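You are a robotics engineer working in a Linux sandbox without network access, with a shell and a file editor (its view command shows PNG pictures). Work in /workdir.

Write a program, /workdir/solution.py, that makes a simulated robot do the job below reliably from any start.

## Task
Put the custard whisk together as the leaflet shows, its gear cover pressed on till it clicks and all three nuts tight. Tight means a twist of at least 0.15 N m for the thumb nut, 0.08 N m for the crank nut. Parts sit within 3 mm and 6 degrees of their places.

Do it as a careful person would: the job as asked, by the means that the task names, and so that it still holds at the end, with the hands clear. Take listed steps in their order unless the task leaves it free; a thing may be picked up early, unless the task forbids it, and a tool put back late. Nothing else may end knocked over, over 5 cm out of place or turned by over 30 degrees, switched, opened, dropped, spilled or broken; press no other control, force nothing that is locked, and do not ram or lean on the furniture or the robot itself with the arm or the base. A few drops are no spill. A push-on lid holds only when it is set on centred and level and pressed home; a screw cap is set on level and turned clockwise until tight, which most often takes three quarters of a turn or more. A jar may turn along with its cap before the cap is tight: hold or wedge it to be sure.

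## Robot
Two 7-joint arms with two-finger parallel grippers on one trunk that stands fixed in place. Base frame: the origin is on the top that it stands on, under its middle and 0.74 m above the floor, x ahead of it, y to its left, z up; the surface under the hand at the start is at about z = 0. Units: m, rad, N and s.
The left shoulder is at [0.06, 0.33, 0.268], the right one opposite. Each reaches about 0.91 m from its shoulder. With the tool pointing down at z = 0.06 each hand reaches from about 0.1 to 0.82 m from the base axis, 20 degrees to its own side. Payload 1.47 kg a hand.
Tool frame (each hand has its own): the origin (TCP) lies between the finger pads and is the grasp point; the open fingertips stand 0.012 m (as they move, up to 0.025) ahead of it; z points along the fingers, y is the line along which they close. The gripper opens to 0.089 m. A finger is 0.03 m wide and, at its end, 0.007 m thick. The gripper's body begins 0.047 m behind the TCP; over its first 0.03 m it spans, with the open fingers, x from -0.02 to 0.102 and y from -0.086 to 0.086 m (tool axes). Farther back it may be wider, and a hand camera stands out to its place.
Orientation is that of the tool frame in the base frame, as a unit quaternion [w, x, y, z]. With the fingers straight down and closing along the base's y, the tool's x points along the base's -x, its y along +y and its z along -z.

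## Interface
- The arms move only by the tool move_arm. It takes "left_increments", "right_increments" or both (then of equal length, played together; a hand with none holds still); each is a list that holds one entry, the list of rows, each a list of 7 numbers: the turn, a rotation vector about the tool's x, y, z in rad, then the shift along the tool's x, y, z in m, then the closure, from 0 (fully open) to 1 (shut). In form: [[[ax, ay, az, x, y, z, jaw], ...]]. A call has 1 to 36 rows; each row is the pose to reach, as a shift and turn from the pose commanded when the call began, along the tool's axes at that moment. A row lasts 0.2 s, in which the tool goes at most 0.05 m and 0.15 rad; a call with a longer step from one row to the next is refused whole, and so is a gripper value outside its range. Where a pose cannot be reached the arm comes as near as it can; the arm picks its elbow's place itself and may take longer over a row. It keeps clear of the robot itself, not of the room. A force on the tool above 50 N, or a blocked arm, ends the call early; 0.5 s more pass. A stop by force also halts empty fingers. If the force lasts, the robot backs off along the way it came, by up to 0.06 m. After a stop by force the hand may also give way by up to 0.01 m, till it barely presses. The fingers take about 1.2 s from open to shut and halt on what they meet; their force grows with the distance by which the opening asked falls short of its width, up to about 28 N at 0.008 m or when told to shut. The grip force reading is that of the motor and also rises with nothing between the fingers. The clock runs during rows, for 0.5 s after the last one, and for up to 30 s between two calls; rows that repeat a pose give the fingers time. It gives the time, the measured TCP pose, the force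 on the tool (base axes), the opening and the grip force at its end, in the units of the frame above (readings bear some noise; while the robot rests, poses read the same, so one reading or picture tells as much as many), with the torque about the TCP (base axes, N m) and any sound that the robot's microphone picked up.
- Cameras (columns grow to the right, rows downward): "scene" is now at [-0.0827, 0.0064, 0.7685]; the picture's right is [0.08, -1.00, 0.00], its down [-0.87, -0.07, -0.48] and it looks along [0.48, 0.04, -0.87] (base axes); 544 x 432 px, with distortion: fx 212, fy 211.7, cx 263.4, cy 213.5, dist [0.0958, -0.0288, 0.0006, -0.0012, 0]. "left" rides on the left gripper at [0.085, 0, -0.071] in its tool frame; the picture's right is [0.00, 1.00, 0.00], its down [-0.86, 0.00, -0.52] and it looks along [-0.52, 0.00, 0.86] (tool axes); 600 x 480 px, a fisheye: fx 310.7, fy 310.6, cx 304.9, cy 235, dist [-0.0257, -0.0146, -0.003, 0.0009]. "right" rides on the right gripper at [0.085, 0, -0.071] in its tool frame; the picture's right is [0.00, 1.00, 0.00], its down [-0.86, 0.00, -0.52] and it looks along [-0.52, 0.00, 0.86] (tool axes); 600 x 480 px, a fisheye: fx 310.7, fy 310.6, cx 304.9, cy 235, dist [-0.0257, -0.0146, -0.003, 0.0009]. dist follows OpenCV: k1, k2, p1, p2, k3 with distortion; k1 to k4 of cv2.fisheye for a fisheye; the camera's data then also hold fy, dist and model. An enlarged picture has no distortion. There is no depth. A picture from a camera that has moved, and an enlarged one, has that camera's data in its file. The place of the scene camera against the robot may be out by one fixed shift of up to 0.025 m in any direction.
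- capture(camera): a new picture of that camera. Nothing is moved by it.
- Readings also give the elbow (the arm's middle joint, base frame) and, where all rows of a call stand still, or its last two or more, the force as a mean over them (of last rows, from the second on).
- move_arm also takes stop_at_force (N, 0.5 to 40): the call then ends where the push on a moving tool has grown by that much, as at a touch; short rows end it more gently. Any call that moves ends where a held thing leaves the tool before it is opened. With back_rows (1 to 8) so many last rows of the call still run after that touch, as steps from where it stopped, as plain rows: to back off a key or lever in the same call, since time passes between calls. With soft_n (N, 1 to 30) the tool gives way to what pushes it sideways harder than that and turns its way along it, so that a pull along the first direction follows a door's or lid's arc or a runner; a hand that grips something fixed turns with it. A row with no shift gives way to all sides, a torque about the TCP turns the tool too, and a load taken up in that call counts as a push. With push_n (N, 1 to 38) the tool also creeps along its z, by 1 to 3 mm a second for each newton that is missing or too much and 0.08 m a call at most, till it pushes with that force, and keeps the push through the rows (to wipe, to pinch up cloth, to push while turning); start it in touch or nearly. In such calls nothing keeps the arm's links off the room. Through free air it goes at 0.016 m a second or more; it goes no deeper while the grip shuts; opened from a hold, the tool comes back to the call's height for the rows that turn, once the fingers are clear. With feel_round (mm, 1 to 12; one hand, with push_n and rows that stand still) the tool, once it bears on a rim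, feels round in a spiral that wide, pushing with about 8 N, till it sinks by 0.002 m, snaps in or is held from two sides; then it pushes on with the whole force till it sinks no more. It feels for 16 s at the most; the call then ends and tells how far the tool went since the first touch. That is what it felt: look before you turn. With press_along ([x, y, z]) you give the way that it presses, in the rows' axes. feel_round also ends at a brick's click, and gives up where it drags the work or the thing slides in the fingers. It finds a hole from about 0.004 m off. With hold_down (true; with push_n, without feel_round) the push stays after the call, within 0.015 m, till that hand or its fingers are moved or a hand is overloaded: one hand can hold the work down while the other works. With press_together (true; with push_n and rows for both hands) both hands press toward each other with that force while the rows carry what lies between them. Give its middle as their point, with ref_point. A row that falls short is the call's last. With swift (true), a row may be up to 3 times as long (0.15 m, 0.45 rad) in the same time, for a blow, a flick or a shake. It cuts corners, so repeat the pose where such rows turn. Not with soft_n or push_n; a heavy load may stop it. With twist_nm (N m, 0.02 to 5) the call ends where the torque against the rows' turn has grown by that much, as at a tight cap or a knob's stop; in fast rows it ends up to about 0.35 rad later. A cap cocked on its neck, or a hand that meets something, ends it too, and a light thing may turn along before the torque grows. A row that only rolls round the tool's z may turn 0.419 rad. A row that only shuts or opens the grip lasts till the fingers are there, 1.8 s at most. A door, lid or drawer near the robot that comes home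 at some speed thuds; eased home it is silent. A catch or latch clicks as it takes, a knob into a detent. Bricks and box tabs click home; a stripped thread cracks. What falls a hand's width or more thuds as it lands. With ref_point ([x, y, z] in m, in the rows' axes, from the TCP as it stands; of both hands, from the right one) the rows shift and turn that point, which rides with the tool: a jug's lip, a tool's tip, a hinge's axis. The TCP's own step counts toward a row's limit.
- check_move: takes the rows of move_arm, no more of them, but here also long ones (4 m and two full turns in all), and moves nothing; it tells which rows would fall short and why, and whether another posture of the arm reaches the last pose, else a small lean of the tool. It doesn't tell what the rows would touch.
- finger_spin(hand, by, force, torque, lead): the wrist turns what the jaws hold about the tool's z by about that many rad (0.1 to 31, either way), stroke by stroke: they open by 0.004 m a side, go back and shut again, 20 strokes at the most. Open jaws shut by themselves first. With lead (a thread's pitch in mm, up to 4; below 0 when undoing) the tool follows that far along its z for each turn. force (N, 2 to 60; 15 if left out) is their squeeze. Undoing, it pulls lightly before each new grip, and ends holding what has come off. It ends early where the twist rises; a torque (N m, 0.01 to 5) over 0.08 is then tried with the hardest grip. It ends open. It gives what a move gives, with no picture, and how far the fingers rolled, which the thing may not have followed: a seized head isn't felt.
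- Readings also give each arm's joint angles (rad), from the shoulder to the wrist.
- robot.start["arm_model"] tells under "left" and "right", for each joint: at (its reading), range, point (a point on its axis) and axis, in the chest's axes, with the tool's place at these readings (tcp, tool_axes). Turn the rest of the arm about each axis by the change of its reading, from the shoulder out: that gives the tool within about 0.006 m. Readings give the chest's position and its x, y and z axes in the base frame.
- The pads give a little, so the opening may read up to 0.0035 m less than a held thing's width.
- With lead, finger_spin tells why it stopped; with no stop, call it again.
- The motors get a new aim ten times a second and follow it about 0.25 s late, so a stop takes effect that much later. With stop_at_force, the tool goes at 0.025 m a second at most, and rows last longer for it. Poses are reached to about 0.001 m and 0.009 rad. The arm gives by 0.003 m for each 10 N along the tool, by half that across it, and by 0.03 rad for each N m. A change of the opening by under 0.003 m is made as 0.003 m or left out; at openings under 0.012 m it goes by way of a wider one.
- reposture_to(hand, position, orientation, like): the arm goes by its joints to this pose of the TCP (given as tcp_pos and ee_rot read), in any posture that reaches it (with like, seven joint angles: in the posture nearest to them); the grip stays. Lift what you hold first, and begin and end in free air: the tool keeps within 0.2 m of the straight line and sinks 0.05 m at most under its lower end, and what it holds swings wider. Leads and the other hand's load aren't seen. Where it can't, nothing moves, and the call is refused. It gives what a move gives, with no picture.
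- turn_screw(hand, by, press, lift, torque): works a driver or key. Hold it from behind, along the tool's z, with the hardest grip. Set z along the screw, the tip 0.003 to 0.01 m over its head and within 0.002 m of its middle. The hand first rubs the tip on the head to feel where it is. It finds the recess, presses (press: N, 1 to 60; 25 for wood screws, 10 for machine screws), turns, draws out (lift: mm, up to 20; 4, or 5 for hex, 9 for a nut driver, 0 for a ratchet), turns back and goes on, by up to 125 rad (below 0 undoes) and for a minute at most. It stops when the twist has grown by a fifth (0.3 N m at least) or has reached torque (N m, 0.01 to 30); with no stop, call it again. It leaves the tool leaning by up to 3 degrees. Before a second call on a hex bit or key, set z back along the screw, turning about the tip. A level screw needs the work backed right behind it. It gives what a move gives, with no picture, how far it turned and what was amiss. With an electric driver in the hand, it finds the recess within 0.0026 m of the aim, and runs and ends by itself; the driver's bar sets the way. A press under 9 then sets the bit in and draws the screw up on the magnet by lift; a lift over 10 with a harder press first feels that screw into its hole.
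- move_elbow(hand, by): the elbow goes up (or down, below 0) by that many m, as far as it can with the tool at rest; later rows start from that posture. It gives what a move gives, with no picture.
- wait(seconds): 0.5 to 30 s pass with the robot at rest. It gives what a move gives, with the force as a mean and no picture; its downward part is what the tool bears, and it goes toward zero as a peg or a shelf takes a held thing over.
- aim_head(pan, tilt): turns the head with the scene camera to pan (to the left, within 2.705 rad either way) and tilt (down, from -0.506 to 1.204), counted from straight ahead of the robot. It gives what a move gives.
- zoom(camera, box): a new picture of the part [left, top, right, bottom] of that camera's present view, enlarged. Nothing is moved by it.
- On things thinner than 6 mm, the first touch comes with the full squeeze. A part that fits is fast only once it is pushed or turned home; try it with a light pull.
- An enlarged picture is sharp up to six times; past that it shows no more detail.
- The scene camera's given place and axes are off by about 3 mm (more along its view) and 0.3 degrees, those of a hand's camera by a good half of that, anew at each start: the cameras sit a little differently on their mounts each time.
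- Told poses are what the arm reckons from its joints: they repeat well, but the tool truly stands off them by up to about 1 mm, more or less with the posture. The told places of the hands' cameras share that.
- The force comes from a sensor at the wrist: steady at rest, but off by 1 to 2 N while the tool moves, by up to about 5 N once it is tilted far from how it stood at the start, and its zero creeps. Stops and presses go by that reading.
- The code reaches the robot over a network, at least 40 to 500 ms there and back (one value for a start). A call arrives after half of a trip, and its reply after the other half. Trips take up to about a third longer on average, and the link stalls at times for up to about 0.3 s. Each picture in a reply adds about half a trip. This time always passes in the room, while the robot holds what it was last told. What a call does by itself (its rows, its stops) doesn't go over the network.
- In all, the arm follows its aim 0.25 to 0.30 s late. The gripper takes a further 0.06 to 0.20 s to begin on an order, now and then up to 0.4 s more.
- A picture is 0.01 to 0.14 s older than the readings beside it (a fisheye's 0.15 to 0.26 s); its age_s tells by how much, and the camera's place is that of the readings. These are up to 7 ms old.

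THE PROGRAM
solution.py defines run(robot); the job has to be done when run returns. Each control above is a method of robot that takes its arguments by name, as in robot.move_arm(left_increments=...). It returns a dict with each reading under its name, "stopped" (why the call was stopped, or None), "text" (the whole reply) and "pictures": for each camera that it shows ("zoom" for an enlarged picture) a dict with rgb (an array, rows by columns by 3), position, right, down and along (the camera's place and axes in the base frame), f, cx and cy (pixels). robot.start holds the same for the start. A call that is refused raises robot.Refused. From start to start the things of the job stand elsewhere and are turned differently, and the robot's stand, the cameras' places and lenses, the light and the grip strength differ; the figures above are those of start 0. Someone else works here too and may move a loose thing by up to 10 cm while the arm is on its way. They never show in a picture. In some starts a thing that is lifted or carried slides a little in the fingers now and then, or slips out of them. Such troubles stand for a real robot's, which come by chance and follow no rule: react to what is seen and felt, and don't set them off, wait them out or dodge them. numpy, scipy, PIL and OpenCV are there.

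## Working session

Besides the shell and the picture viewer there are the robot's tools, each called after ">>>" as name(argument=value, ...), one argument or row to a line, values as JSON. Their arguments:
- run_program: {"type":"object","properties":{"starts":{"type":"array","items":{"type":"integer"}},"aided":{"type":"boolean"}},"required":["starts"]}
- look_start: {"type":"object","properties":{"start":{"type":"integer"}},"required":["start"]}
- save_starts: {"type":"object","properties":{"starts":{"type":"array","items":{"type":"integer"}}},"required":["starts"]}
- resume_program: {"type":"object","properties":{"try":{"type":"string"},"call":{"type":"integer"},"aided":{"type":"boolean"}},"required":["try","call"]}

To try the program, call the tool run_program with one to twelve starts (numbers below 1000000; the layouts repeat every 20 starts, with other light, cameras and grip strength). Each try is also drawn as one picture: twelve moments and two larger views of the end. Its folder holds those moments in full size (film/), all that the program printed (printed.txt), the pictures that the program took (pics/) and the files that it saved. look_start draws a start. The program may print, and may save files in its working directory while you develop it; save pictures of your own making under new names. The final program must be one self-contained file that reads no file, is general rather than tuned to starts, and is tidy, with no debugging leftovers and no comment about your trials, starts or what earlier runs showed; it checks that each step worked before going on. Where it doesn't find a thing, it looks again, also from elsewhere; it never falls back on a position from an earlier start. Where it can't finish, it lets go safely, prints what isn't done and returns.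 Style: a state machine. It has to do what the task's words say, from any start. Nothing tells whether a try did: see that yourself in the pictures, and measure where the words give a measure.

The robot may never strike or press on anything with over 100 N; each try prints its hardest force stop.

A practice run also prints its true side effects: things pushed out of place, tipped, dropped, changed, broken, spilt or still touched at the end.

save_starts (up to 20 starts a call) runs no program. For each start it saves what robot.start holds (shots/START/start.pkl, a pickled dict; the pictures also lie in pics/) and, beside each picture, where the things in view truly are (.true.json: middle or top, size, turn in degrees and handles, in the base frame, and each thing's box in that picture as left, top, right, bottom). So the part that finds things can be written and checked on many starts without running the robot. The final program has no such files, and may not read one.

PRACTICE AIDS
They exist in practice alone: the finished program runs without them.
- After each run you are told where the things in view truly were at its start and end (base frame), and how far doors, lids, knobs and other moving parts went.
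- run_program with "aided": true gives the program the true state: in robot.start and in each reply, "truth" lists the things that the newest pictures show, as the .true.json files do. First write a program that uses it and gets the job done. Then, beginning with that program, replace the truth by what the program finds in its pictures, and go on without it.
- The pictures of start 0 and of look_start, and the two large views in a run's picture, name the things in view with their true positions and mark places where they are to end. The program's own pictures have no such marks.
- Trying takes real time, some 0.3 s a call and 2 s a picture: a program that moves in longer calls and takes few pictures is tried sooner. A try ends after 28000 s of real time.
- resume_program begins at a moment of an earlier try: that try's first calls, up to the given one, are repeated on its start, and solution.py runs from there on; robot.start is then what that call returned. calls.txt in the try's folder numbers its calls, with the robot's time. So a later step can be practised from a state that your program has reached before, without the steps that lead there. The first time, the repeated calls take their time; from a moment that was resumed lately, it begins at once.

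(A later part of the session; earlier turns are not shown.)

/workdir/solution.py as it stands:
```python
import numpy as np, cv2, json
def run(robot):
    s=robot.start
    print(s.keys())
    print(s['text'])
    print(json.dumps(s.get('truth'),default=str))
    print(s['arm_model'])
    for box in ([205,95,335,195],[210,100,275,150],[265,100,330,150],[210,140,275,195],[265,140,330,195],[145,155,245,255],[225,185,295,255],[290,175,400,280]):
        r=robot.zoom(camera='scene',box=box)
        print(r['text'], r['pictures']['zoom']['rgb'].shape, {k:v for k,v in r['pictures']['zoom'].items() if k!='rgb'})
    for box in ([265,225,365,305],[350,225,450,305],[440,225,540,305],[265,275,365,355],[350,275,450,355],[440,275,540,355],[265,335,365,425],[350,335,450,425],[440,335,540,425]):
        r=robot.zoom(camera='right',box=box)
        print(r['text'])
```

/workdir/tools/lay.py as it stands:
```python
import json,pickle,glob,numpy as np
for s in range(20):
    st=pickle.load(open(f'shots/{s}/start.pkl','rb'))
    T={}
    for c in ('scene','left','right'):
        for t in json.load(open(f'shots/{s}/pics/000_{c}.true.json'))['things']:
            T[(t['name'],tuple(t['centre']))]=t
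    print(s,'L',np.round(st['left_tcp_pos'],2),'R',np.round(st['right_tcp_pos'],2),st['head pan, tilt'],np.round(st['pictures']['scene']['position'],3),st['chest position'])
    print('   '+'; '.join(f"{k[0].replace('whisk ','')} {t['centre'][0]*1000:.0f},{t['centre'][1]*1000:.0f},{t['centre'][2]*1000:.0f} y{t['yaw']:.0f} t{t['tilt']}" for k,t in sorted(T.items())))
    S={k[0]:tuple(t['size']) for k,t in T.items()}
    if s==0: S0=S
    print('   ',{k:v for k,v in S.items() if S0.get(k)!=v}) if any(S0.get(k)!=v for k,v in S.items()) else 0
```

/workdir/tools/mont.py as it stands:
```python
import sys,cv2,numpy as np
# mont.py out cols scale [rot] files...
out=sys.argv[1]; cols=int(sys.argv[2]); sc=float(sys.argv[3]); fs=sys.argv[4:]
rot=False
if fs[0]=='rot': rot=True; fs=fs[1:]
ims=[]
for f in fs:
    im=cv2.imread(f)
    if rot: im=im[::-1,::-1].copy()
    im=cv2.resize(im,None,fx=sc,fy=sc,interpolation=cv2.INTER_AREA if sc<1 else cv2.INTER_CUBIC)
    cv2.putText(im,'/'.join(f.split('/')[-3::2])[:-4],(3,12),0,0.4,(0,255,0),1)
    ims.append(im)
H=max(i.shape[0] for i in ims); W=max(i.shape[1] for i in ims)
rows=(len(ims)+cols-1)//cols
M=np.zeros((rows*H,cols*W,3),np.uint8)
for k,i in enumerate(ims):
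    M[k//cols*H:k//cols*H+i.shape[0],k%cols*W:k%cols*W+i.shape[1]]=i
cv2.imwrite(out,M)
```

View /workdir/v/l0.png

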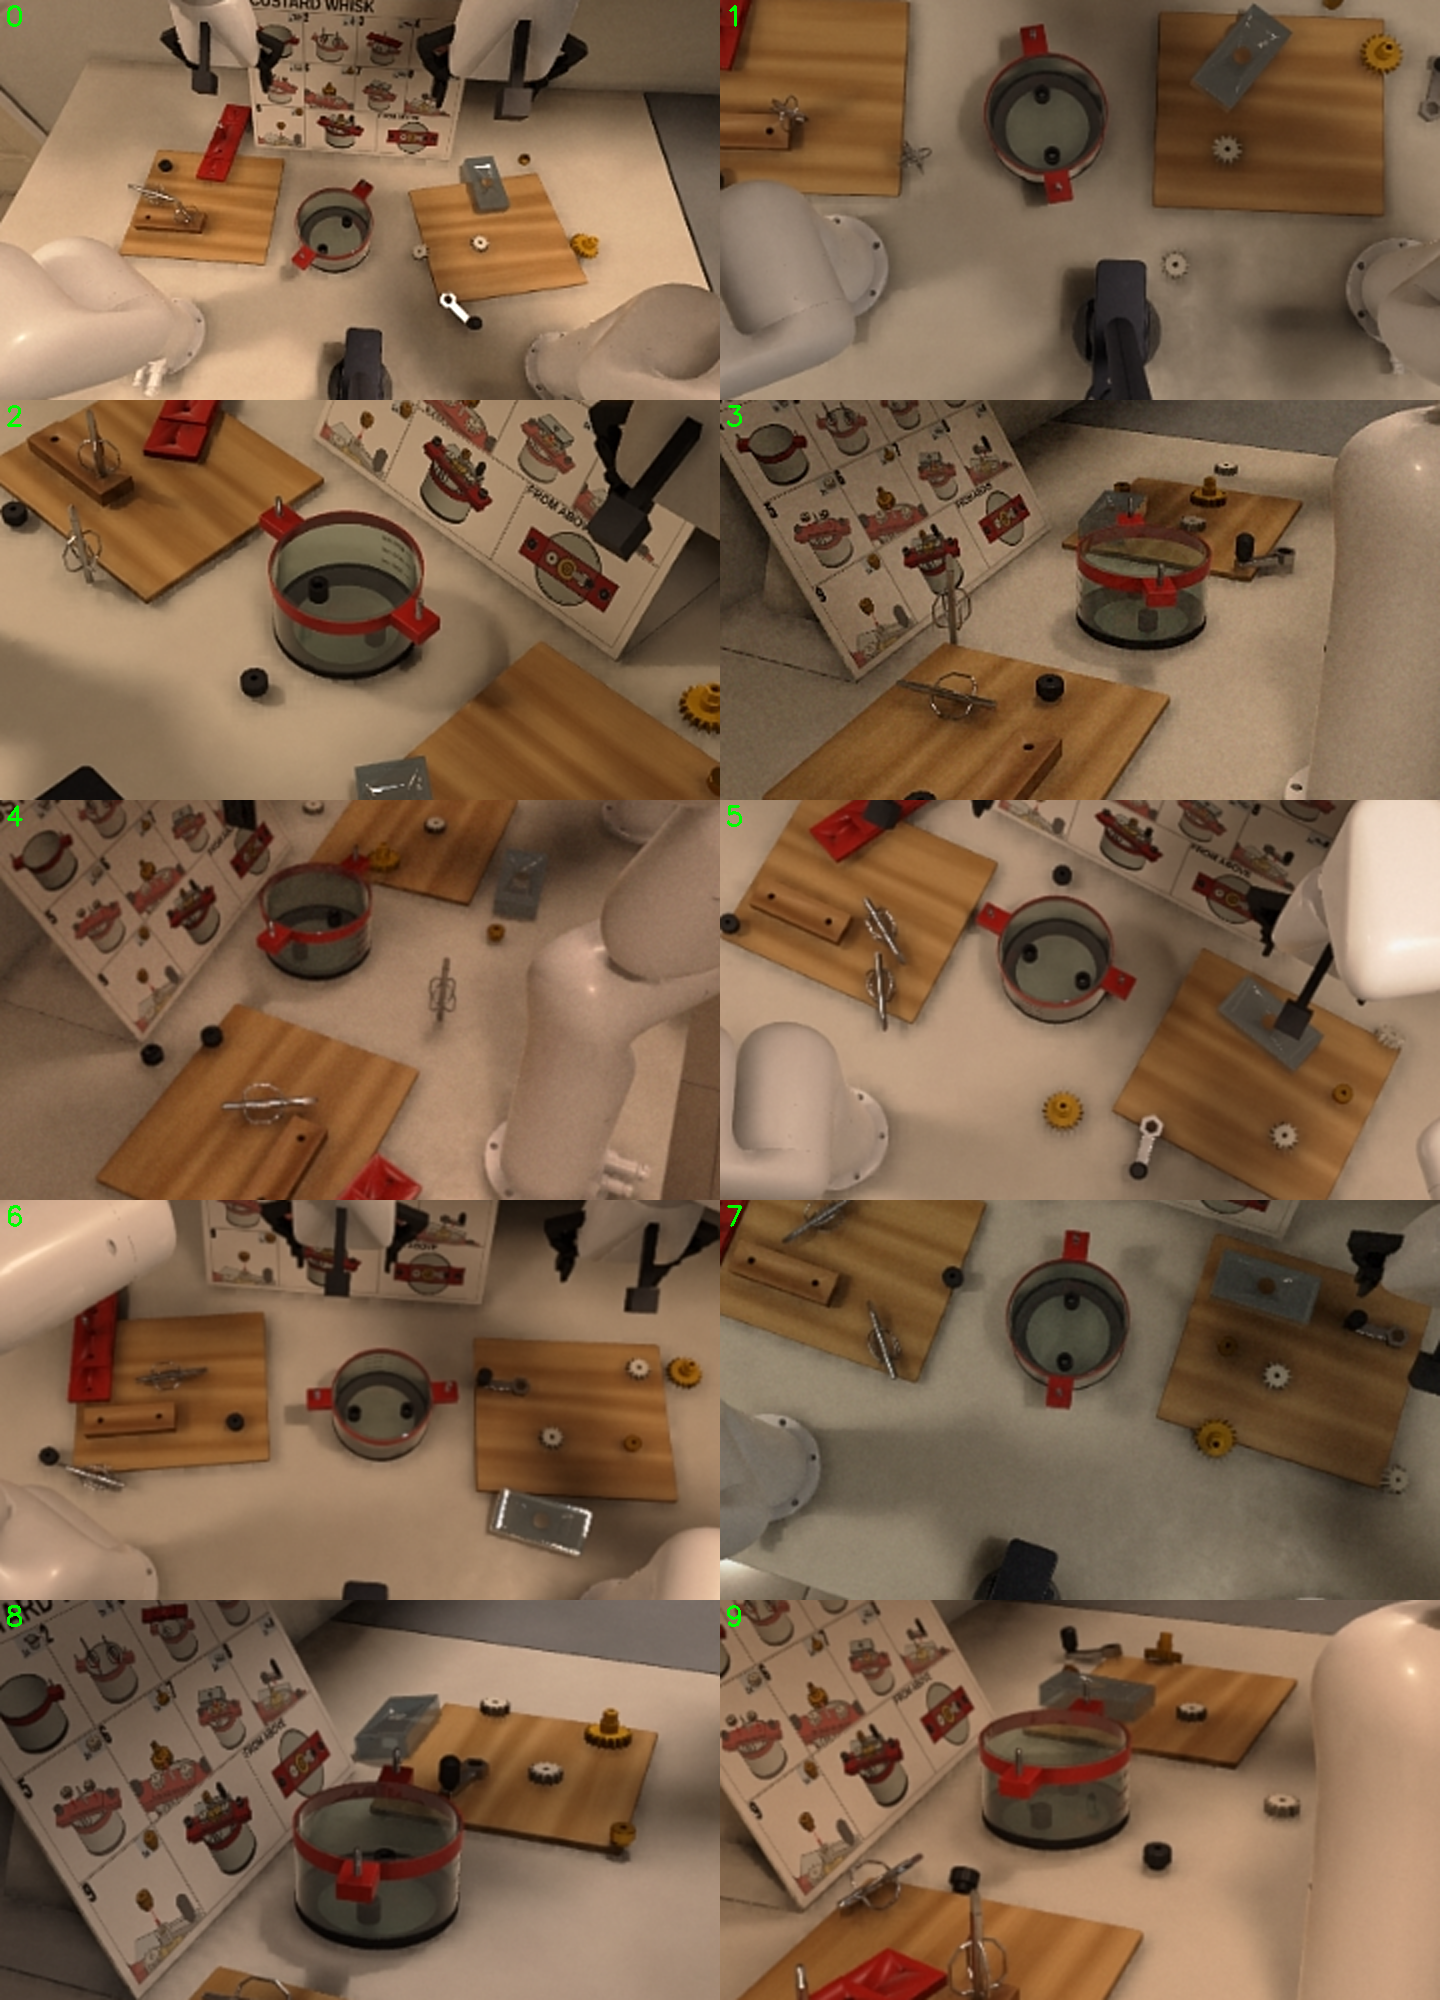

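```bash
cd /workdir; sed -i "s/st\['head pan, tilt'\]/st.get('head pan, tilt')/; s/,st\['chest position'\]//" tools/lay.py; python3 tools/lay.py; python3 - <<'EOF'
import pickle,numpy as np
for s in range(20):
    st=pickle.load(open(f'/workdir/shots/{s}/start.pkl','rb'))
    p=st['pictures']
    print(s,[ (c,p[c]['rgb'].shape[:2],p[c]['f'],p[c].get('model')) for c in p],st.get('chest position'), np.round(st['arm_model']['left']['point'][0],3), np.round(st['left_ee_rot'],2))
EOF
```

```text
0 L [0.4  0.23 0.27] R [ 0.3  -0.11  0.37] [0.082, 1.065] [-0.083  0.006  0.768]
   beater 268,340,61 y90 t0; beater 323,432,25 y-105 t92; beater board 318,325,14 y-90 t0; crank 138,-163,27 y-131 t12; crank nut 480,-315,8 y86 t180; gear board 298,-234,5 y-76 t0; gear cover 400,-224,23 y12 t0; large gear 286,-401,23 y-80 t13; small gear 245,-97,12 y98 t23; small gear 271,-207,16 y109 t0; thumb nut 199,488,9 y-151 t0; thumb nut 390,425,19 y30 t0; bridge 472,322,39 y-4 t4; jar 262,65,53 y-32 t0; leaflet 563,50,133 y-90 t0
1 L [0.36 0.29 0.33] R [ 0.39 -0.07  0.29] None [-0.016  0.056  1.136]
   beater 188,239,51 y164 t0; beater 231,382,61 y126 t0; beater board 265,396,14 y-89 t0; crank 303,-370,20 y-11 t0; crank nut 409,-248,8 y63 t0; gear board 268,-175,5 y-90 t0; gear cover 328,-137,23 y143 t0; large gear 341,-304,28 y-160 t0; small gear 80,-68,6 y165 t0; small gear 218,-124,16 y96 t0; thumb nut 155,473,19 y96 t0; thumb nut 205,564,9 y91 t0; bridge 397,476,40 y-9 t5; jar 239,89,53 y12 t0; leaflet 531,97,133 y-89 t0
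2 L [0.32 0.05 0.37] R [ 0.4  -0.23  0.29] None [-0.138 -0.465  0.85 ]
   beater 229,266,51 y136 t0; beater 315,354,61 y91 t0; crank 369,-422,20 y-178 t0; crank nut 459,-294,18 y-13 t0; gear board 361,-226,5 y-89 t0; gear cover 234,-147,22 y-127 t9; large gear 524,-240,18 y-3 t0; small gear 286,-299,16 y-91 t0; small gear 355,-259,16 y-35 t0; thumb nut 226,385,9 y-19 t0; thumb nut 256,55,9 y112 t0; bridge 476,401,41 y-145 t0; jar 369,54,53 y90 t0; leaflet 615,55,133 y-92 t0
3 L [0.44 0.15 0.3 ] R [ 0.39 -0.26  0.3 ] None [0.015 0.964 0.496]
   beater 421,346,25 y179 t92; beater 483,229,51 y100 t0; beater board 368,375,14 y-90 t0; crank 243,-80,30 y44 t0; crank nut 480,-224,18 y-125 t0; gear board 368,-175,5 y-90 t0; gear cover 449,-117,23 y-84 t0; large gear 363,-248,28 y65 t0; small gear 354,-148,16 y-96 t0; small gear 384,-405,6 y-12 t0; thumb nut 346,291,19 y-87 t0; thumb nut 360,485,19 y45 t0; bridge 290,558,31 y-178 t0; jar 331,96,53 y120 t0; leaflet 621,121,133 y-91 t0
4 L [0.41 0.2  0.29] R [ 0.37 -0.13  0.32] None [0.07  0.851 0.751]
   beater 222,171,51 y108 t0; beater 347,375,25 y28 t92; beater board 347,386,14 y-94 t0; crank 410,-348,20 y102 t0; crank nut 199,5,8 y-154 t0; gear board 368,-175,5 y-90 t0; gear cover 194,-103,13 y97 t0; large gear 386,-77,28 y153 t0; small gear 343,-185,16 y-95 t0; small gear 537,-177,6 y-103 t0; thumb nut 451,311,19 y-99 t0; thumb nut 508,350,9 y-103 t180; bridge 219,496,39 y74 t10; jar 409,104,53 y-103 t0; leaflet 624,128,133 y-90 t0
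5 L [0.4  0.35 0.31] R [ 0.39 -0.07  0.36] None [-0.066 -0.05   1.399]
   beater 237,374,25 y36 t92; beater 307,413,25 y60 t92; beater board 334,468,14 y-86 t0; clamp nut 487,-50,680 y90 t0; clamp nut 487,15,680 y90 t0; crank 225,3,26 y-168 t10; crank nut 397,-171,18 y72 t0; gear cover 431,-57,23 y-102 t0; hand wheel 500,-185,676 y90 t0; large gear 219,110,18 y-163 t0; small gear 318,-133,16 y17 t0; small gear 492,-192,15 y-36 t38; thumb nut 222,586,19 y-42 t0; thumb nut 486,261,9 y25 t0; bridge 468,507,40 y-20 t5; jar 371,206,53 y-90 t0
    {'clamp nut': (0.032, 0.032, 0.019), 'hand wheel': (0.057, 0.057, 0.012)}
6 L [0.39 0.05 0.32] R [ 0.39 -0.24  0.31] None [-0.124  0.005  1.074]
   beater 212,380,19 y-19 t92; beater 367,294,25 y105 t92; beater board 352,295,14 y-82 t0; crank 388,-179,30 y87 t0; crank nut 309,-355,18 y169 t0; gear board 351,-276,5 y-89 t0; gear cover 189,-226,18 y-103 t11; large gear 431,-440,18 y156 t0; small gear 310,-246,16 y45 t0; small gear 427,-372,16 y-21 t0; thumb nut 237,445,9 y-37 t0; thumb nut 301,196,19 y-22 t0; bridge 426,420,41 y7 t0; jar 332,-7,53 y97 t0; leaflet 626,59,133 y-91 t0
7 L [0.44 0.15 0.27] R [ 0.38 -0.26  0.3 ] None [ 0.067 -0.042  1.089]
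   beater 243,252,25 y-142 t92; beater 358,374,25 y-36 t92; beater board 331,333,14 y-91 t0; crank 438,-293,30 y92 t0; crank nut 365,-135,18 y56 t0; gear board 380,-216,5 y-90 t0; gear cover 445,-156,23 y-90 t0; large gear 253,-155,26 y-16 t25; small gear 277,-362,12 y-104 t23; small gear 349,-200,16 y-1 t0; thumb nut 341,199,19 y147 t0; thumb nut 487,142,9 y-7 t0; bridge 303,499,31 y-2 t0; jar 323,48,53 y12 t0; leaflet 613,50,133 y-90 t0
8 L [0.37 0.14 0.32] R [ 0.36 -0.16  0.37] None [0.108 0.883 0.552]
   beater 390,350,25 y8 t92; beater 417,292,25 y8 t92; beater board 368,375,14 y-90 t0; crank 411,-124,30 y80 t0; crank nut 243,-68,18 y-163 t0; gear board 368,-186,5 y-87 t0; gear cover 513,-213,18 y-87 t11; large gear 301,-281,28 y78 t0; small gear 339,-166,16 y172 t0; small gear 434,-309,16 y69 t0; thumb nut 214,256,9 y-91 t0; thumb nut 520,343,9 y157 t0; bridge 510,439,40 y-11 t4; jar 413,100,53 y-79 t0; leaflet 621,87,133 y-90 t0
9 L [0.38 0.09 0.32] R [ 0.35 -0.18  0.33] None [0.02 0.96 0.51]
   beater 313,371,61 y90 t0; beater 455,248,25 y80 t92; beater board 363,356,14 y-90 t0; crank 505,-385,26 y1 t10; crank nut 500,-300,11 y-93 t90; gear board 366,-255,5 y-92 t0; gear cover 437,-215,23 y173 t0; large gear 413,-400,26 y126 t23; small gear 190,-40,6 y-136 t0; small gear 326,-216,16 y108 t0; thumb nut 268,104,9 y173 t0; thumb nut 404,205,11 y-49 t50; bridge 407,435,41 y75 t0; jar 385,47,53 y-89 t0; leaflet 612,74,133 y-88 t0
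10 L [0.37 0.13 0.37] R [ 0.35 -0.18  0.33] None [ 0.037 -0.071  1.07 ]
   beater 222,194,51 y45 t0; beater 392,318,25 y95 t92; beater board 368,325,14 y-90 t0; crank 333,-107,30 y-44 t0; crank nut 275,-343,18 y-162 t0; gear board 355,-223,5 y-88 t0; gear cover 318,-424,13 y2 t0; large gear 439,-161,28 y-36 t0; small gear 336,-253,16 y-43 t0; small gear 588,-339,6 y9 t0; thumb nut 211,257,9 y85 t0; thumb nut 262,121,9 y-148 t0; bridge 478,392,41 y12 t0; jar 378,69,53 y-89 t0; leaflet 621,43,133 y-88 t0
11 L [0.49 0.12 0.26] R [ 0.4  -0.23  0.27] None [-0.358  1.514  0.72 ]
   beater 323,287,61 y92 t0; beater 424,190,25 y-46 t92; beater board 374,274,14 y-88 t0; crank 411,-364,30 y-16 t0; crank nut 528,-338,8 y-86 t0; gear board 322,-276,5 y-82 t0; gear cover 350,-160,23 y7 t0; large gear 169,-174,23 y-113 t16; small gear 310,-259,16 y106 t0; small gear 579,-280,6 y57 t0; strainer disc 510,215,680 y90 t0; thumb nut 214,273,9 y-25 t0; thumb nut 234,-86,9 y-40 t0; bridge 436,354,41 y58 t0; jar 396,14,53 y-93 t0; leaflet 623,-13,133 y-90 t0
    {'strainer disc': (0.076, 0.076, 0.02)}
12 L [0.47 0.43 0.27] R [ 0.39 -0.04  0.33] None [ 0.003 -0.069  1.09 ]
   beater 257,502,25 y-134 t92; beater 318,497,61 y95 t0; beater board 369,487,14 y-85 t0; crank 272,-245,20 y39 t0; crank nut 336,-202,18 y-91 t0; gear board 368,-75,5 y-90 t0; gear cover 249,-11,23 y91 t0; large gear 215,123,18 y101 t0; small gear 327,-21,16 y103 t0; small gear 502,-245,6 y-38 t0; thumb nut 234,460,12 y85 t90; thumb nut 248,238,9 y24 t0; bridge 435,458,41 y-108 t0; jar 378,194,53 y-99 t0; leaflet 625,185,133 y-93 t0
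13 L [0.43 0.17 0.28] R [ 0.44 -0.15  0.29] None [-0.057  0.064  1.126]
   beater 218,340,61 y90 t0; beater 389,237,19 y-180 t92; beater board 268,325,14 y-90 t0; crank 171,-403,12 y-17 t90; crank nut 305,-423,8 y-26 t0; gear board 261,-223,5 y-91 t0; gear cover 114,-108,19 y150 t6; large gear 401,-336,23 y7 t14; small gear 181,80,6 y-134 t0; small gear 286,-241,16 y-97 t0; thumb nut 127,211,9 y144 t0; thumb nut 326,210,19 y-3 t0; bridge 322,405,41 y-85 t0; jar 309,35,53 y-93 t0; leaflet 524,5,133 y-93 t0
14 L [0.41 0.22 0.31] R [ 0.43 -0.16  0.28] None [0.007 0.039 1.113]
   beater 417,346,25 y75 t92; beater 469,231,51 y35 t0; beater board 368,375,14 y-90 t0; crank 350,-104,30 y-4 t0; crank nut 436,-268,18 y142 t0; gear board 370,-170,5 y-93 t0; gear cover 438,-113,23 y-93 t0; large gear 245,-112,26 y31 t25; small gear 360,-163,16 y-26 t0; small gear 553,-276,6 y-77 t0; thumb nut 284,407,19 y-9 t0; thumb nut 468,353,19 y-44 t0; bridge 477,481,41 y-150 t0; jar 387,90,53 y90 t0; leaflet 627,84,133 y-90 t0
15 L [0.43 0.18 0.3 ] R [ 0.39 -0.24  0.33] None [-0.066 -0.101  1.031]
   beater 185,404,51 y-112 t0; beater 268,404,61 y87 t0; beater board 317,386,14 y-93 t0; crank 441,-221,25 y144 t9; crank nut 426,-43,10 y-5 t14; gear board 298,-171,5 y-98 t0; gear cover 342,-111,23 y19 t0; large gear 311,-337,18 y-16 t0; small gear 193,-148,16 y109 t0; small gear 302,-215,16 y-58 t0; thumb nut 188,172,9 y-100 t0; thumb nut 402,343,19 y69 t0; bridge 429,441,41 y-28 t0; jar 353,110,53 y-80 t0; leaflet 573,119,133 y-91 t0
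16 L [0.45 0.1  0.28] R [ 0.37 -0.28  0.34] None [-0.049 -0.08   1.061]
   beater 385,329,25 y34 t92; beater 423,189,25 y-54 t92; beater board 368,275,14 y-90 t0; crank 470,-198,30 y68 t0; crank nut 360,-458,8 y-55 t0; gear board 371,-280,5 y-91 t0; gear cover 204,-66,13 y-147 t0; large gear 265,-434,23 y8 t14; small gear 368,-141,14 y151 t35; small gear 385,-305,16 y95 t0; thumb nut 261,425,9 y13 t0; thumb nut 329,185,19 y-29 t0; bridge 495,338,41 y76 t10; jar 374,16,53 y-86 t0; leaflet 624,-10,133 y-88 t0
17 L [0.43 0.16 0.3 ] R [ 0.37 -0.12  0.31] None [-0.009  0.017  1.094]
   beater 302,277,25 y39 t92; beater 485,305,51 y5 t0; beater board 308,316,14 y-92 t0; crank 144,-179,12 y82 t90; crank nut 290,-97,18 y136 t0; gear board 309,-218,5 y-93 t0; gear cover 435,-258,22 y-32 t8; large gear 280,-398,18 y-15 t0; small gear 274,-145,16 y-106 t0; small gear 285,-203,16 y-67 t0; thumb nut 163,-36,9 y-14 t0; thumb nut 272,484,9 y157 t0; bridge 451,370,40 y-179 t5; jar 310,52,53 y172 t0; leaflet 567,59,133 y-89 t0
18 L [0.36 0.15 0.32] R [ 0.36 -0.17  0.36] None [0.014 0.934 0.582]
   beater 264,448,25 y78 t92; beater 314,369,61 y96 t0; beater board 365,360,14 y-84 t0; crank 475,-320,30 y75 t0; crank nut 517,-232,8 y47 t0; gear board 368,-225,5 y-90 t0; gear cover 337,-405,18 y36 t6; large gear 217,-226,18 y171 t0; small gear 156,-42,6 y-81 t0; small gear 352,-225,16 y107 t0; thumb nut 265,342,19 y32 t0; thumb nut 302,236,19 y96 t0; bridge 439,448,41 y73 t0; jar 334,47,53 y106 t0; leaflet 619,70,133 y-91 t0
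19 L [0.44 0.15 0.29] R [ 0.34 -0.2   0.37] None [ 0.007 -0.069  1.096]
   beater 216,357,22 y2 t114; beater 331,260,25 y-99 t92; beater board 356,290,14 y-81 t0; crank 466,-343,30 y32 t0; crank nut 407,-463,8 y11 t0; gear board 360,-273,5 y-89 t0; gear cover 424,-212,23 y-89 t0; large gear 355,-372,28 y159 t0; small gear 270,-162,16 y-77 t0; small gear 318,-293,16 y-143 t0; thumb nut 263,433,12 y-168 t90; thumb nut 281,185,19 y95 t0; bridge 419,393,41 y-177 t0; jar 397,10,53 y-100 t0; leaflet 623,21,133 y-92 t0
0 [('scene', (432, 544), 212.0, 'radial'), ('right', (480, 600), 310.7, 'fisheye'), ('left', (480, 600), 310.7, 'fisheye')] [0.0, -0.0001, 0.2678] [0.06 0.33 0.  ] [ 0. -0.  1. -0.]
1 [('scene', (432, 544), 476.9, 'radial'), ('right', (480, 600), 310.7, 'fisheye'), ('left', (480, 600), 310.7, 'fisheye')] [-0.0001, -0.0001, 0.2679] [0.06 0.33 0.  ] [0. 0. 1. 0.]
2 [('scene', (432, 544), 587.3, 'radial'), ('right', (480, 600), 310.7, 'fisheye'), ('left', (480, 600), 310.7, 'fisheye')] [-0.0002, 0.0001, 0.268] [0.06 0.33 0.  ] [0. 0. 1. 0.]
3 [('scene', (432, 544), 485.2, 'radial'), ('right', (480, 600), 310.7, 'fisheye'), ('left', (480, 600), 310.7, 'fisheye')] [0.0, 0.0001, 0.2682] [0.06 0.33 0.  ] [0. 0. 1. 0.]
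4 [('scene', (432, 544), 423.2, 'radial'), ('right', (480, 600), 310.7, 'fisheye'), ('left', (480, 600), 310.7, 'fisheye')] [-0.0, -0.0, 0.2678] [0.06 0.33 0.  ] [0. 0. 1. 0.]
5 [('scene', (432, 544), 587.3, 'radial'), ('right', (480, 600), 310.7, 'fisheye'), ('left', (480, 600), 310.7, 'fisheye')] [-0.0001, -0.0, 0.268] [0.06 0.33 0.  ] [ 0.  0.  1. -0.]
6 [('scene', (432, 544), 401.8, 'radial'), ('right', (480, 600), 310.7, 'fisheye'), ('left', (480, 600), 310.7, 'fisheye')] [-0.0, -0.0001, 0.268] [0.06 0.33 0.  ] [0. 0. 1. 0.]
7 [('scene', (432, 544), 458.7, 'radial'), ('right', (480, 600), 310.7, 'fisheye'), ('left', (480, 600), 310.7, 'fisheye')] [-0.0001, -0.0001, 0.2678] [0.06 0.33 0.  ] [0. 0. 1. 0.]
8 [('scene', (432, 544), 587.3, 'radial'), ('right', (480, 600), 310.7, 'fisheye'), ('left', (480, 600), 310.7, 'fisheye')] [0.0001, 0.0001, 0.2681] [0.06 0.33 0.  ] [-0. -0.  1.  0.]
9 [('scene', (432, 544), 587.3, 'radial'), ('right', (480, 600), 310.7, 'fisheye'), ('left', (480, 600), 310.7, 'fisheye')] [-0.0001, -0.0, 0.2679] [0.06 0.33 0.  ] [ 0.  0.  1. -0.]
10 [('scene', (432, 544), 516.5, 'radial'), ('right', (480, 600), 310.7, 'fisheye'), ('left', (480, 600), 310.7, 'fisheye')] [0.0001, 0.0001, 0.2679] [0.06 0.33 0.  ] [ 0. -0.  1. -0.]
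11 [('scene', (432, 544), 587.3, 'radial'), ('right', (480, 600), 310.7, 'fisheye'), ('left', (480, 600), 310.7, 'fisheye')] [-0.0001, -0.0, 0.2679] [0.06 0.33 0.  ] [0. 0. 1. 0.]
12 [('scene', (432, 544), 586.2, 'radial'), ('right', (480, 600), 310.7, 'fisheye'), ('left', (480, 600), 310.7, 'fisheye')] [-0.0001, -0.0, 0.2681] [0.06 0.33 0.  ] [ 0. -0.  1.  0.]
13 [('scene', (432, 544), 491.0, 'radial'), ('right', (480, 600), 310.7, 'fisheye'), ('left', (480, 600), 310.7, 'fisheye')] [0.0, 0.0001, 0.268] [0.06 0.33 0.  ] [0. 0. 1. 0.]
14 [('scene', (432, 544), 579.4, 'radial'), ('right', (480, 600), 310.7, 'fisheye'), ('left', (480, 600), 310.7, 'fisheye')] [0.0, 0.0, 0.2679] [0.06 0.33 0.  ] [ 0. -0.  1.  0.]
15 [('scene', (432, 544), 484.2, 'radial'), ('right', (480, 600), 310.7, 'fisheye'), ('left', (480, 600), 310.7, 'fisheye')] [-0.0002, 0.0, 0.2678] [0.06 0.33 0.  ] [ 0. -0.  1.  0.]
16 [('scene', (432, 544), 475.1, 'radial'), ('right', (480, 600), 310.7, 'fisheye'), ('left', (480, 600), 310.7, 'fisheye')] [-0.0, -0.0001, 0.2679] [0.06 0.33 0.  ] [0. 0. 1. 0.]
17 [('scene', (432, 544), 515.3, 'radial'), ('right', (480, 600), 310.7, 'fisheye'), ('left', (480, 600), 310.7, 'fisheye')] [-0.0, -0.0, 0.2681] [0.06 0.33 0.  ] [ 0. -0.  1.  0.]
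18 [('scene', (432, 544), 543.8, 'radial'), ('right', (480, 600), 310.7, 'fisheye'), ('left', (480, 600), 310.7, 'fisheye')] [0.0, 0.0002, 0.268] [0.06 0.33 0.  ] [-0. -0.  1.  0.]
19 [('scene', (432, 544), 515.3, 'radial'), ('right', (480, 600), 310.7, 'fisheye'), ('left', (480, 600), 310.7, 'fisheye')] [-0.0001, -0.0, 0.2679] [0.06 0.33 0.  ] [0. 0. 1. 0.]
```

```bash
cd /workdir; mkdir -p dev; cat > dev/base0.py <<'EOF'
import numpy as np, cv2, json, time, os, pickle
from scipy.spatial.transform import Rotation as Rot
def pose(r,h):
    T=np.eye(4); q=r[h+'_ee_rot']; T[:3,:3]=Rot.from_quat([q[1],q[2],q[3],q[0]]).as_matrix(); T[:3,3]=r[h+'_tcp_pos']; return T
def down(p,yaw=0,tilt=0):
    T=np.eye(4); T[:3,:3]=Rot.from_euler('z',yaw,degrees=True).as_matrix()@np.diag([-1.,1,-1])@Rot.from_euler('y',tilt,degrees=True).as_matrix(); T[:3,3]=p; return T
def fish(pic,P):
    d=np.asarray(P,float)-pic['position']; x,y,z=d@pic['right'],d@pic['down'],d@pic['along']
    r=np.hypot(x,y)+1e-12; th=np.arctan2(r,z); k=pic['dist']
    td=th*(1+k[0]*th**2+k[1]*th**4+k[2]*th**6+k[3]*th**8)
    return np.stack([pic['cx']+pic['f']*td*x/r,pic['cy']+pic['fy']*td*y/r],-1)
class B:
    def __init__(s,robot):
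        s.r=robot; s.last=robot.start; s.cmd={h:pose(s.last,h) for h in('left','right')}; s.jaw={'left':0,'right':0}; s.log=[]
    def move(s,h,T,jaw=None,v=0.045,w=0.14,hold=0,**kw):
        if jaw is not None: s.jaw[h]=jaw
        while True:
            D=np.linalg.inv(s.cmd[h])@T; rv=Rot.from_matrix(D[:3,:3]).as_rotvec(); t=D[:3,3]
            n=max(1,int(np.ceil(max(np.linalg.norm(t)/v,np.linalg.norm(rv)/w))))
            m=min(n,36-hold)
            rows=[[*(rv*k/n),*(t*k/n),s.jaw[h]] for k in range(1,m+1)]
            rows+=[rows[-1]]*hold
            t0=time.time()
            r=s.r.move_arm(**{h+'_increments':[[list(map(float,x)) for x in rows]]},**kw); s.last=r
            E=np.eye(4); E[:3,:3]=Rot.from_rotvec(rv*m/n).as_matrix(); E[:3,3]=t*m/n
            s.cmd[h]=s.cmd[h]@E
            M=pose(r,h)
            print('move',h,len(rows),'dt %.2f'%(time.time()-t0),'t',r['time_s'],'err',np.round((M[:3,3]-s.cmd[h][:3,3])*1000,2),np.round(np.degrees(Rot.from_matrix(M[:3,:3]@s.cmd[h][:3,:3].T).as_rotvec()),2),'F',r[h+'_ft_force'],'op',r[h+'_opening'],'q',r[h+'_joint angles'],r['stopped'],list(r.get('pictures',{}).keys()))
            if r['stopped']: s.cmd[h]=M; return r
            if m==n: return r
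    def zoom(s,h,P,rad,tag=''):
        p0=s.r.start['pictures'][h]; T=pose(s.last,h)
        cam=dict(p0); cam['position']=T[:3,:3]@[0.085,0,-0.071]+T[:3,3]
        a=np.radians(31.1)
        cam['right']=T[:3,1]; cam['along']=T[:3,:3]@[-np.sin(a),0,np.cos(a)]; cam['down']=T[:3,:3]@[-np.cos(a),0,-np.sin(a)]
        u=fish(cam,P); k=rad/np.linalg.norm(np.array(P)-cam['position'])*cam['f']
        box=[int(max(0,u[0]-k*1.25)),int(max(0,u[1]-k)),int(min(600,u[0]+k*1.25)),int(min(480,u[1]+k))]
        t0=time.time(); r=s.r.zoom(camera=h,box=box); z=r['pictures']['zoom']
        print('zoom',tag,box,r['text'],'dt %.2f'%(time.time()-t0),z['rgb'].shape)
        s.log.append((tag,h,T,{k:z[k] for k in z}))
        return z
    def save(s): pickle.dump(s.log,open('log.pkl','wb'))
EOF
cat dev/base0.py > solution.py; cat >> solution.py <<'EOF'
def run(robot):
    print(os.getcwd(), os.path.exists('/workdir/dev'), os.cpu_count())
    b=B(robot)
    r=b.move('right',down([0.36,-0.21,0.09]))
    print(r['text']); print(r.keys())
    b.zoom('right',[0.271,-0.207,0.016],0.025,'sg top')
    r=b.move('right',down([0.27,-0.21,0.10]))
    b.zoom('right',[0.271,-0.207,0.016],0.025,'sg obl')
    r=b.move('right',down([0.37,-0.39,0.10]))
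    b.zoom('right',[0.286,-0.401,0.023],0.032,'lg top')
    r=b.move('right',down([0.28,-0.39,0.12]))
    b.zoom('right',[0.286,-0.401,0.023],0.032,'lg obl')
    r=b.move('right',down([0.40,-0.224,0.12]))
    b.zoom('right',[0.40,-0.224,0.023],0.065,'cover obl')
    r=b.move('right',down([0.46,-0.315,0.08]))
    b.zoom('right',[0.48,-0.315,0.008],0.02,'cnut obl')
    r=b.move('right',down([0.24,-0.163,0.12]))
    b.zoom('right',[0.138,-0.163,0.027],0.045,'crank top')
    t0=time.time(); r=robot.capture(camera='right'); print(time.time()-t0, r['text'], r.keys())
    r=b.move('left',down([0.40,0.4,0.16]))
    b.zoom('left',[0.323,0.432,0.025],0.055,'beater top')
    b.zoom('left',[0.39,0.425,0.019],0.02,'nut obl')
    r=b.move('left',down([0.33,0.34,0.16],0,-20))
    b.zoom('left',[0.268,0.34,0.061],0.055,'beater obl')
    r=b.move('left',down([0.47,0.34,0.16]))
    b.zoom('left',[0.472,0.322,0.02],0.1,'bridge')
    r=b.move('left',down([0.35,0.065,0.18]))
    b.zoom('left',[0.262,0.065,0.06],0.1,'jar')
    b.save()
EOF
```

```text
(no output)
```

>>> run_program(
  starts=[0],
)

```text
start 0: the program ran to its end; ended at 26 s after 24 calls; force stops 0; side effects: none; picture: runs/003_start0/film.png
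truly, at the start (base frame, m): whisk jar middle [0.262, 0.065, 0.053], turned -32.0 degrees; whisk bridge middle [0.472, 0.322, 0.039], turned -4.0 degrees; beater middle [0.323, 0.432, 0.025], turned -105.0 degrees; small gear middle [0.245, -0.097, 0.012], turned 98.0 degrees; beater middle [0.268, 0.34, 0.061], turned 90.0 degrees; small gear middle [0.271, -0.207, 0.016], turned 109.0 degrees; large gear middle [0.286, -0.401, 0.023], turned -80.0 degrees; crank middle [0.138, -0.163, 0.027], turned -131.0 degrees; thumb nut middle [0.199, 0.488, 0.009], turned -151.0 degrees; thumb nut middle [0.39, 0.425, 0.019], turned 30.0 degrees; gear cover middle [0.4, -0.224, 0.023], turned 12.0 degrees; crank nut middle [0.48, -0.315, 0.008], turned 86.0 degrees; beater board middle [0.318, 0.325, 0.014], turned -90.0 degrees; whisk leaflet middle [0.563, 0.05, 0.133], turned -90.0 degrees; gear board middle [0.298, -0.234, 0.005], turned -76.0 degrees
truly, at the end (base frame, m): whisk jar middle [0.262, 0.065, 0.053], turned -32.0 degrees; whisk bridge middle [0.472, 0.322, 0.039], turned -4.0 degrees; beater middle [0.323, 0.432, 0.025], turned -105.0 degrees; small gear middle [0.245, -0.097, 0.012], turned 98.0 degrees; beater middle [0.268, 0.34, 0.061], turned 90.0 degrees; small gear middle [0.271, -0.207, 0.016], turned 109.0 degrees; large gear middle [0.286, -0.401, 0.023], turned -80.0 degrees; crank middle [0.138, -0.163, 0.027], turned -131.0 degrees; thumb nut middle [0.199, 0.488, 0.009], turned -151.0 degrees; thumb nut middle [0.39, 0.425, 0.019], turned 30.0 degrees; gear cover middle [0.4, -0.224, 0.023], turned 12.0 degrees; crank nut middle [0.48, -0.315, 0.008], turned 86.0 degrees; gear board middle [0.298, -0.234, 0.005], turned -76.0 degrees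; whisk leaflet middle [0.563, 0.05, 0.133], turned -90.0 degrees; beater board middle [0.318, 0.325, 0.014], turned -90.0 degrees
0.1 -0.1  0.1] [0.23 0.11 0.  ] F [0.1, 0.1, -0.3] op 0.0888 q [0.463, -0.377, -0.696, 2.744, -0.36, 0.728, -3.065] None []
zoom lg top [196, 3, 364, 137] 2.65 times; it has an f, cx and cy of its own dt 1.86 (600, 600, 3)
move right 3 dt 0.93 t 7.8 err [ 0.9 -0.4 -0.1] [ 0.   -0.23  0.  ] F [-0.1, 0.1, -0.1] op 0.0888 q [0.37, -0.948, -0.723, 2.962, -0.653, 1.084, -2.904] None []
zoom lg obl [222, 166, 352, 270] 4.44 times; it has an f, cx and cy of its own dt 1.68 (600, 600, 3)
move right 5 dt 1.42 t 10.1 err [-0.3  0.4 -0.6] [-0.23  0.11  0.  ] F [-0.4, 0.0, -0.5] op 0.0888 q [1.056, -0.281, -0.759, 2.597, -0.281, 0.775, -2.621] None []
zoom cover obl [170, 105, 439, 320] 1.92 times; it has an f, cx and cy of its own dt 1.71 (600, 600, 3)
move right 3 dt 1.51 t 12.5 err [ 0.1  0.2 -0.4] [0.11 0.11 0.  ] F [0.1, -0.2, 0.1] op 0.0888 q [1.674, -0.572, -1.637, 2.431, -0.801, 0.85, -2.519] None []
zoom cnut obl [260, 228, 348, 298] 6.67 times; it has an f, cx and cy of its own dt 1.82 (600, 600, 3)
move right 7 dt 1.76 t 15.2 err [-0.2 -0.7 -0.4] [-0.11 -0.11 -0.11] F [0.3, -0.1, -0.1] op 0.0888 q [1.386, -0.833, -0.71, 2.918, -0.609, 1.011, -1.925] None []
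zoom crank top [199, 0, 412, 122] 2.04 times; it has an f, cx and cy of its own dt 1.64 (600, 600, 3)
1.9332835674285889 taken dict_keys(['stopped', 'text', 'taken', 'pictures'])
move left 5 dt 1.31 t 17.9 err [-0.3 -0.3 -1.1] [-0.23  0.11  0.23] F [0.2, -0.4, 0.0] op 0.0888 q [0.553, -0.433, -0.737, 2.566, -0.353, 0.937, -3.058] None []
zoom beater top [253, 0, 459, 164] 2.00 times; it has an f, cx and cy of its own dt 1.80 (600, 600, 3)
zoom nut obl [306, 146, 375, 201] 7.20 times; it has an f, cx and cy of its own dt 1.49 (600, 600, 3)
move left 3 dt 1.09 t 20.2 err [ 0.   0.1 -0.7] [ 0.13 -0.04 -0.09] F [-0.1, -0.6, -0.2] op 0.0888 q [0.333, -1.091, -0.506, 3.072, -0.628, 0.824, -2.77] None []
zoom beater obl [153, 0, 454, 173] 1.33 times; it has an f, cx and cy of its own dt 1.70 (600, 600, 3)
move left 4 dt 1.18 t 22.3 err [ 0.8 -0.5 -0.4] [-0.11  0.11 -0.11] F [0.2, -0.2, -0.5] op 0.0888 q [0.827, -0.157, -0.836, 2.365, -0.148, 0.89, -3.053] None []
zoom bridge [111, 51, 451, 323] 1.29 times; it has an f, cx and cy of its own dt 1.69 (600, 600, 3)
move left 7 dt 1.75 t 25.6 err [0.5 0.7 0. ] [-0.11  0.    0.  ] F [0.2, -0.1, 0.0] op 0.0888 q [1.061, -0.208, -0.312, 2.398, -0.077, 0.942, -2.342] None []
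zoom jar [100, 0, 507, 225] 0.84 times; it has an f, cx and cy of its own dt 2.35 (600, 600, 3)
```

```bash
cd /workdir; ls runs/002*/ runs/002*/pics; cat runs/002*/printed.txt; cat runs/002*/calls.txt | head
```

```text
ls: cannot access 'runs/002*/': No such file or directory
ls: cannot access 'runs/002*/pics': No such file or directory
cat: 'runs/002*/printed.txt': No such file or directory
cat: 'runs/002*/calls.txt': No such file or directory
```

```bash
cd /workdir; ls runs/003*/ runs/003*/pics; head -c 2500 runs/003*/printed.txt; cat runs/003*/calls.txt | head -5; P=runs/003_start0/pics; python3 tools/mont.py v/a.png 3 0.85 $(ls $P/*zoom.png | head -6);  python3 tools/mont.py v/b.png 3 0.85 $(ls $P/*zoom.png | tail -6)
```

```text
runs/003_start0/:
calls.txt
film
film.png
log.pkl
pics
printed.txt
solution.py

runs/003_start0/pics:
000_left.json
000_left.png
000_right.json
000_right.png
000_scene.json
000_scene.png
002_zoom.json
002_zoom.png
004_zoom.json
004_zoom.png
007_zoom.json
007_zoom.png
009_zoom.json
009_zoom.png
011_zoom.json
011_zoom.png
014_zoom.json
014_zoom.png
016_zoom.json
016_zoom.png
017_right.json
017_right.png
020_zoom.json
020_zoom.png
021_zoom.json
021_zoom.png
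023_zoom.json
023_zoom.png
025_zoom.json
025_zoom.png
028_zoom.json
028_zoom.png
/workdir/runs/003_start0 True 2
move right 7 dt 1.62 t 2.1 err [-0.3 -0.5 -0.1] [-0.    0.23 -0.  ] F [0.6, -0.2, 0.1] op 0.0888 q [0.667, -0.253, -0.304, 2.742, -0.124, 0.649, -2.67] None []
time_s: 2.1
left_tcp_pos: [0.4019, 0.2284, 0.2653]
left_ee_rot: [0.0, -0.001, 1.0, -0.001]
left_ft_force: [0.1, 0.2, -0.1]
left_moment: [-0.03, 0.01, 0.0]
left_opening: 0.0888
left_finger_force: 0.2
left_joint angles: [0.641, -0.428, -0.302, 2.328, -0.131, 1.225, -2.731]
left_elbow: [0.008, 0.388, 0.5551]
right_tcp_pos: [0.3597, -0.2105, 0.0899]
right_ee_rot: [-0.002, 0.0, 1.0, 0.0]
right_ft_force: [0.6, -0.2, 0.1]
right_moment: [0.04, 0.08, 0.01]
right_opening: 0.0888
right_finger_force: 0.1
right_joint angles: [0.667, -0.253, -0.304, 2.742, -0.124, 0.649, -2.67]
right_elbow: [0.0499, -0.358, 0.5639]
right joints allow a turn about the tool's z of: [6.283, -1.047]
chest position: [0.0, -0.0001, 0.2678]
chest axes: [[1.0, 0.0, 0.0], [0.0, 1.0, 0.0], [0.0, 0.0, 1.0]]
head pan, tilt: [0.082, 1.065]
dict_keys(['stopped', 'text', 'time_s', 'left_tcp_pos', 'left_ee_rot', 'left_ft_force', 'left_moment', 'left_opening', 'left_finger_force', 'left_joint angles', 'left_elbow', 'right_tcp_pos', 'right_ee_rot', 'right_ft_force', 'right_moment', 'right_opening', 'right_finger_force', 'right_joint angles', 'right_elbow', "right joints allow a turn about the tool's z of", 'chest position', 'chest axes', 'head pan, tilt', 'pictures'])
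zoom sg top [245, 7, 379, 114] 3.45 times; it has an f, cx and cy of its own dt 1.84 (600, 600, 3)
move right 3 dt 0.97 t 3.9 err [ 0.1 -0.8  0. ] [ 0.   -0.34 -0.11] F [0.3, 0.0, -0.1] op 0.0888 q [0.667, -0.642, -0.185, 2.993, -0.159, 0.785, -2.508] None []
zoom sg obl [256, 178, 366, 266] 5.32 times; it has an f, cx and cy of its own dt 1.63 (600, 600, 3)
move right 5 dt 1.26 t 6.1 err [-0.1 -0.1  0.1] [0.23 0.11 0.  ] F [0.1, 0.1, -0.3] op 0.0888 q [0.463, -0.377, -0.696, 2.744, -0.36, 0.728, -3.065] None []
zoom lg top [196, 3, 364, 137] 2.65 times; it has an f, cx and cy of its own dt 1.86 (600, 600, 3)
move right 3 dt 0.93 t 7.8 err [ 0.9 -0.4 -0.1] [ 0.   -0.23  0.  ] F [-0.1, 0.1, -0.1] op 0.0888 q [0.37, -0.948, -0.723, 2.962, -0.653, 1.084, -2.904] None []
zoom lg obl [222, 166, 352, 270] 4.44 times; it has an f, cx and cy of its own dt 1.68 (600, 600, 3)
move right 5 dt 1.42 t 10.1 err [-0.3  0.4 -0.6] [-0.23  0.11  0.  ] F [-0.4, 0.0, -0.5] op 0.0888 q [1.056, -0.281, -0.759, 2.597, -0.281, 0.775, -2.621] None []
zoom cover obl [170, 105, 1 2.1 s move_arm
2 2.4 s zoom
3 3.9 s move_arm
4 4.1 s zoom
5 6.1 s move_arm
```

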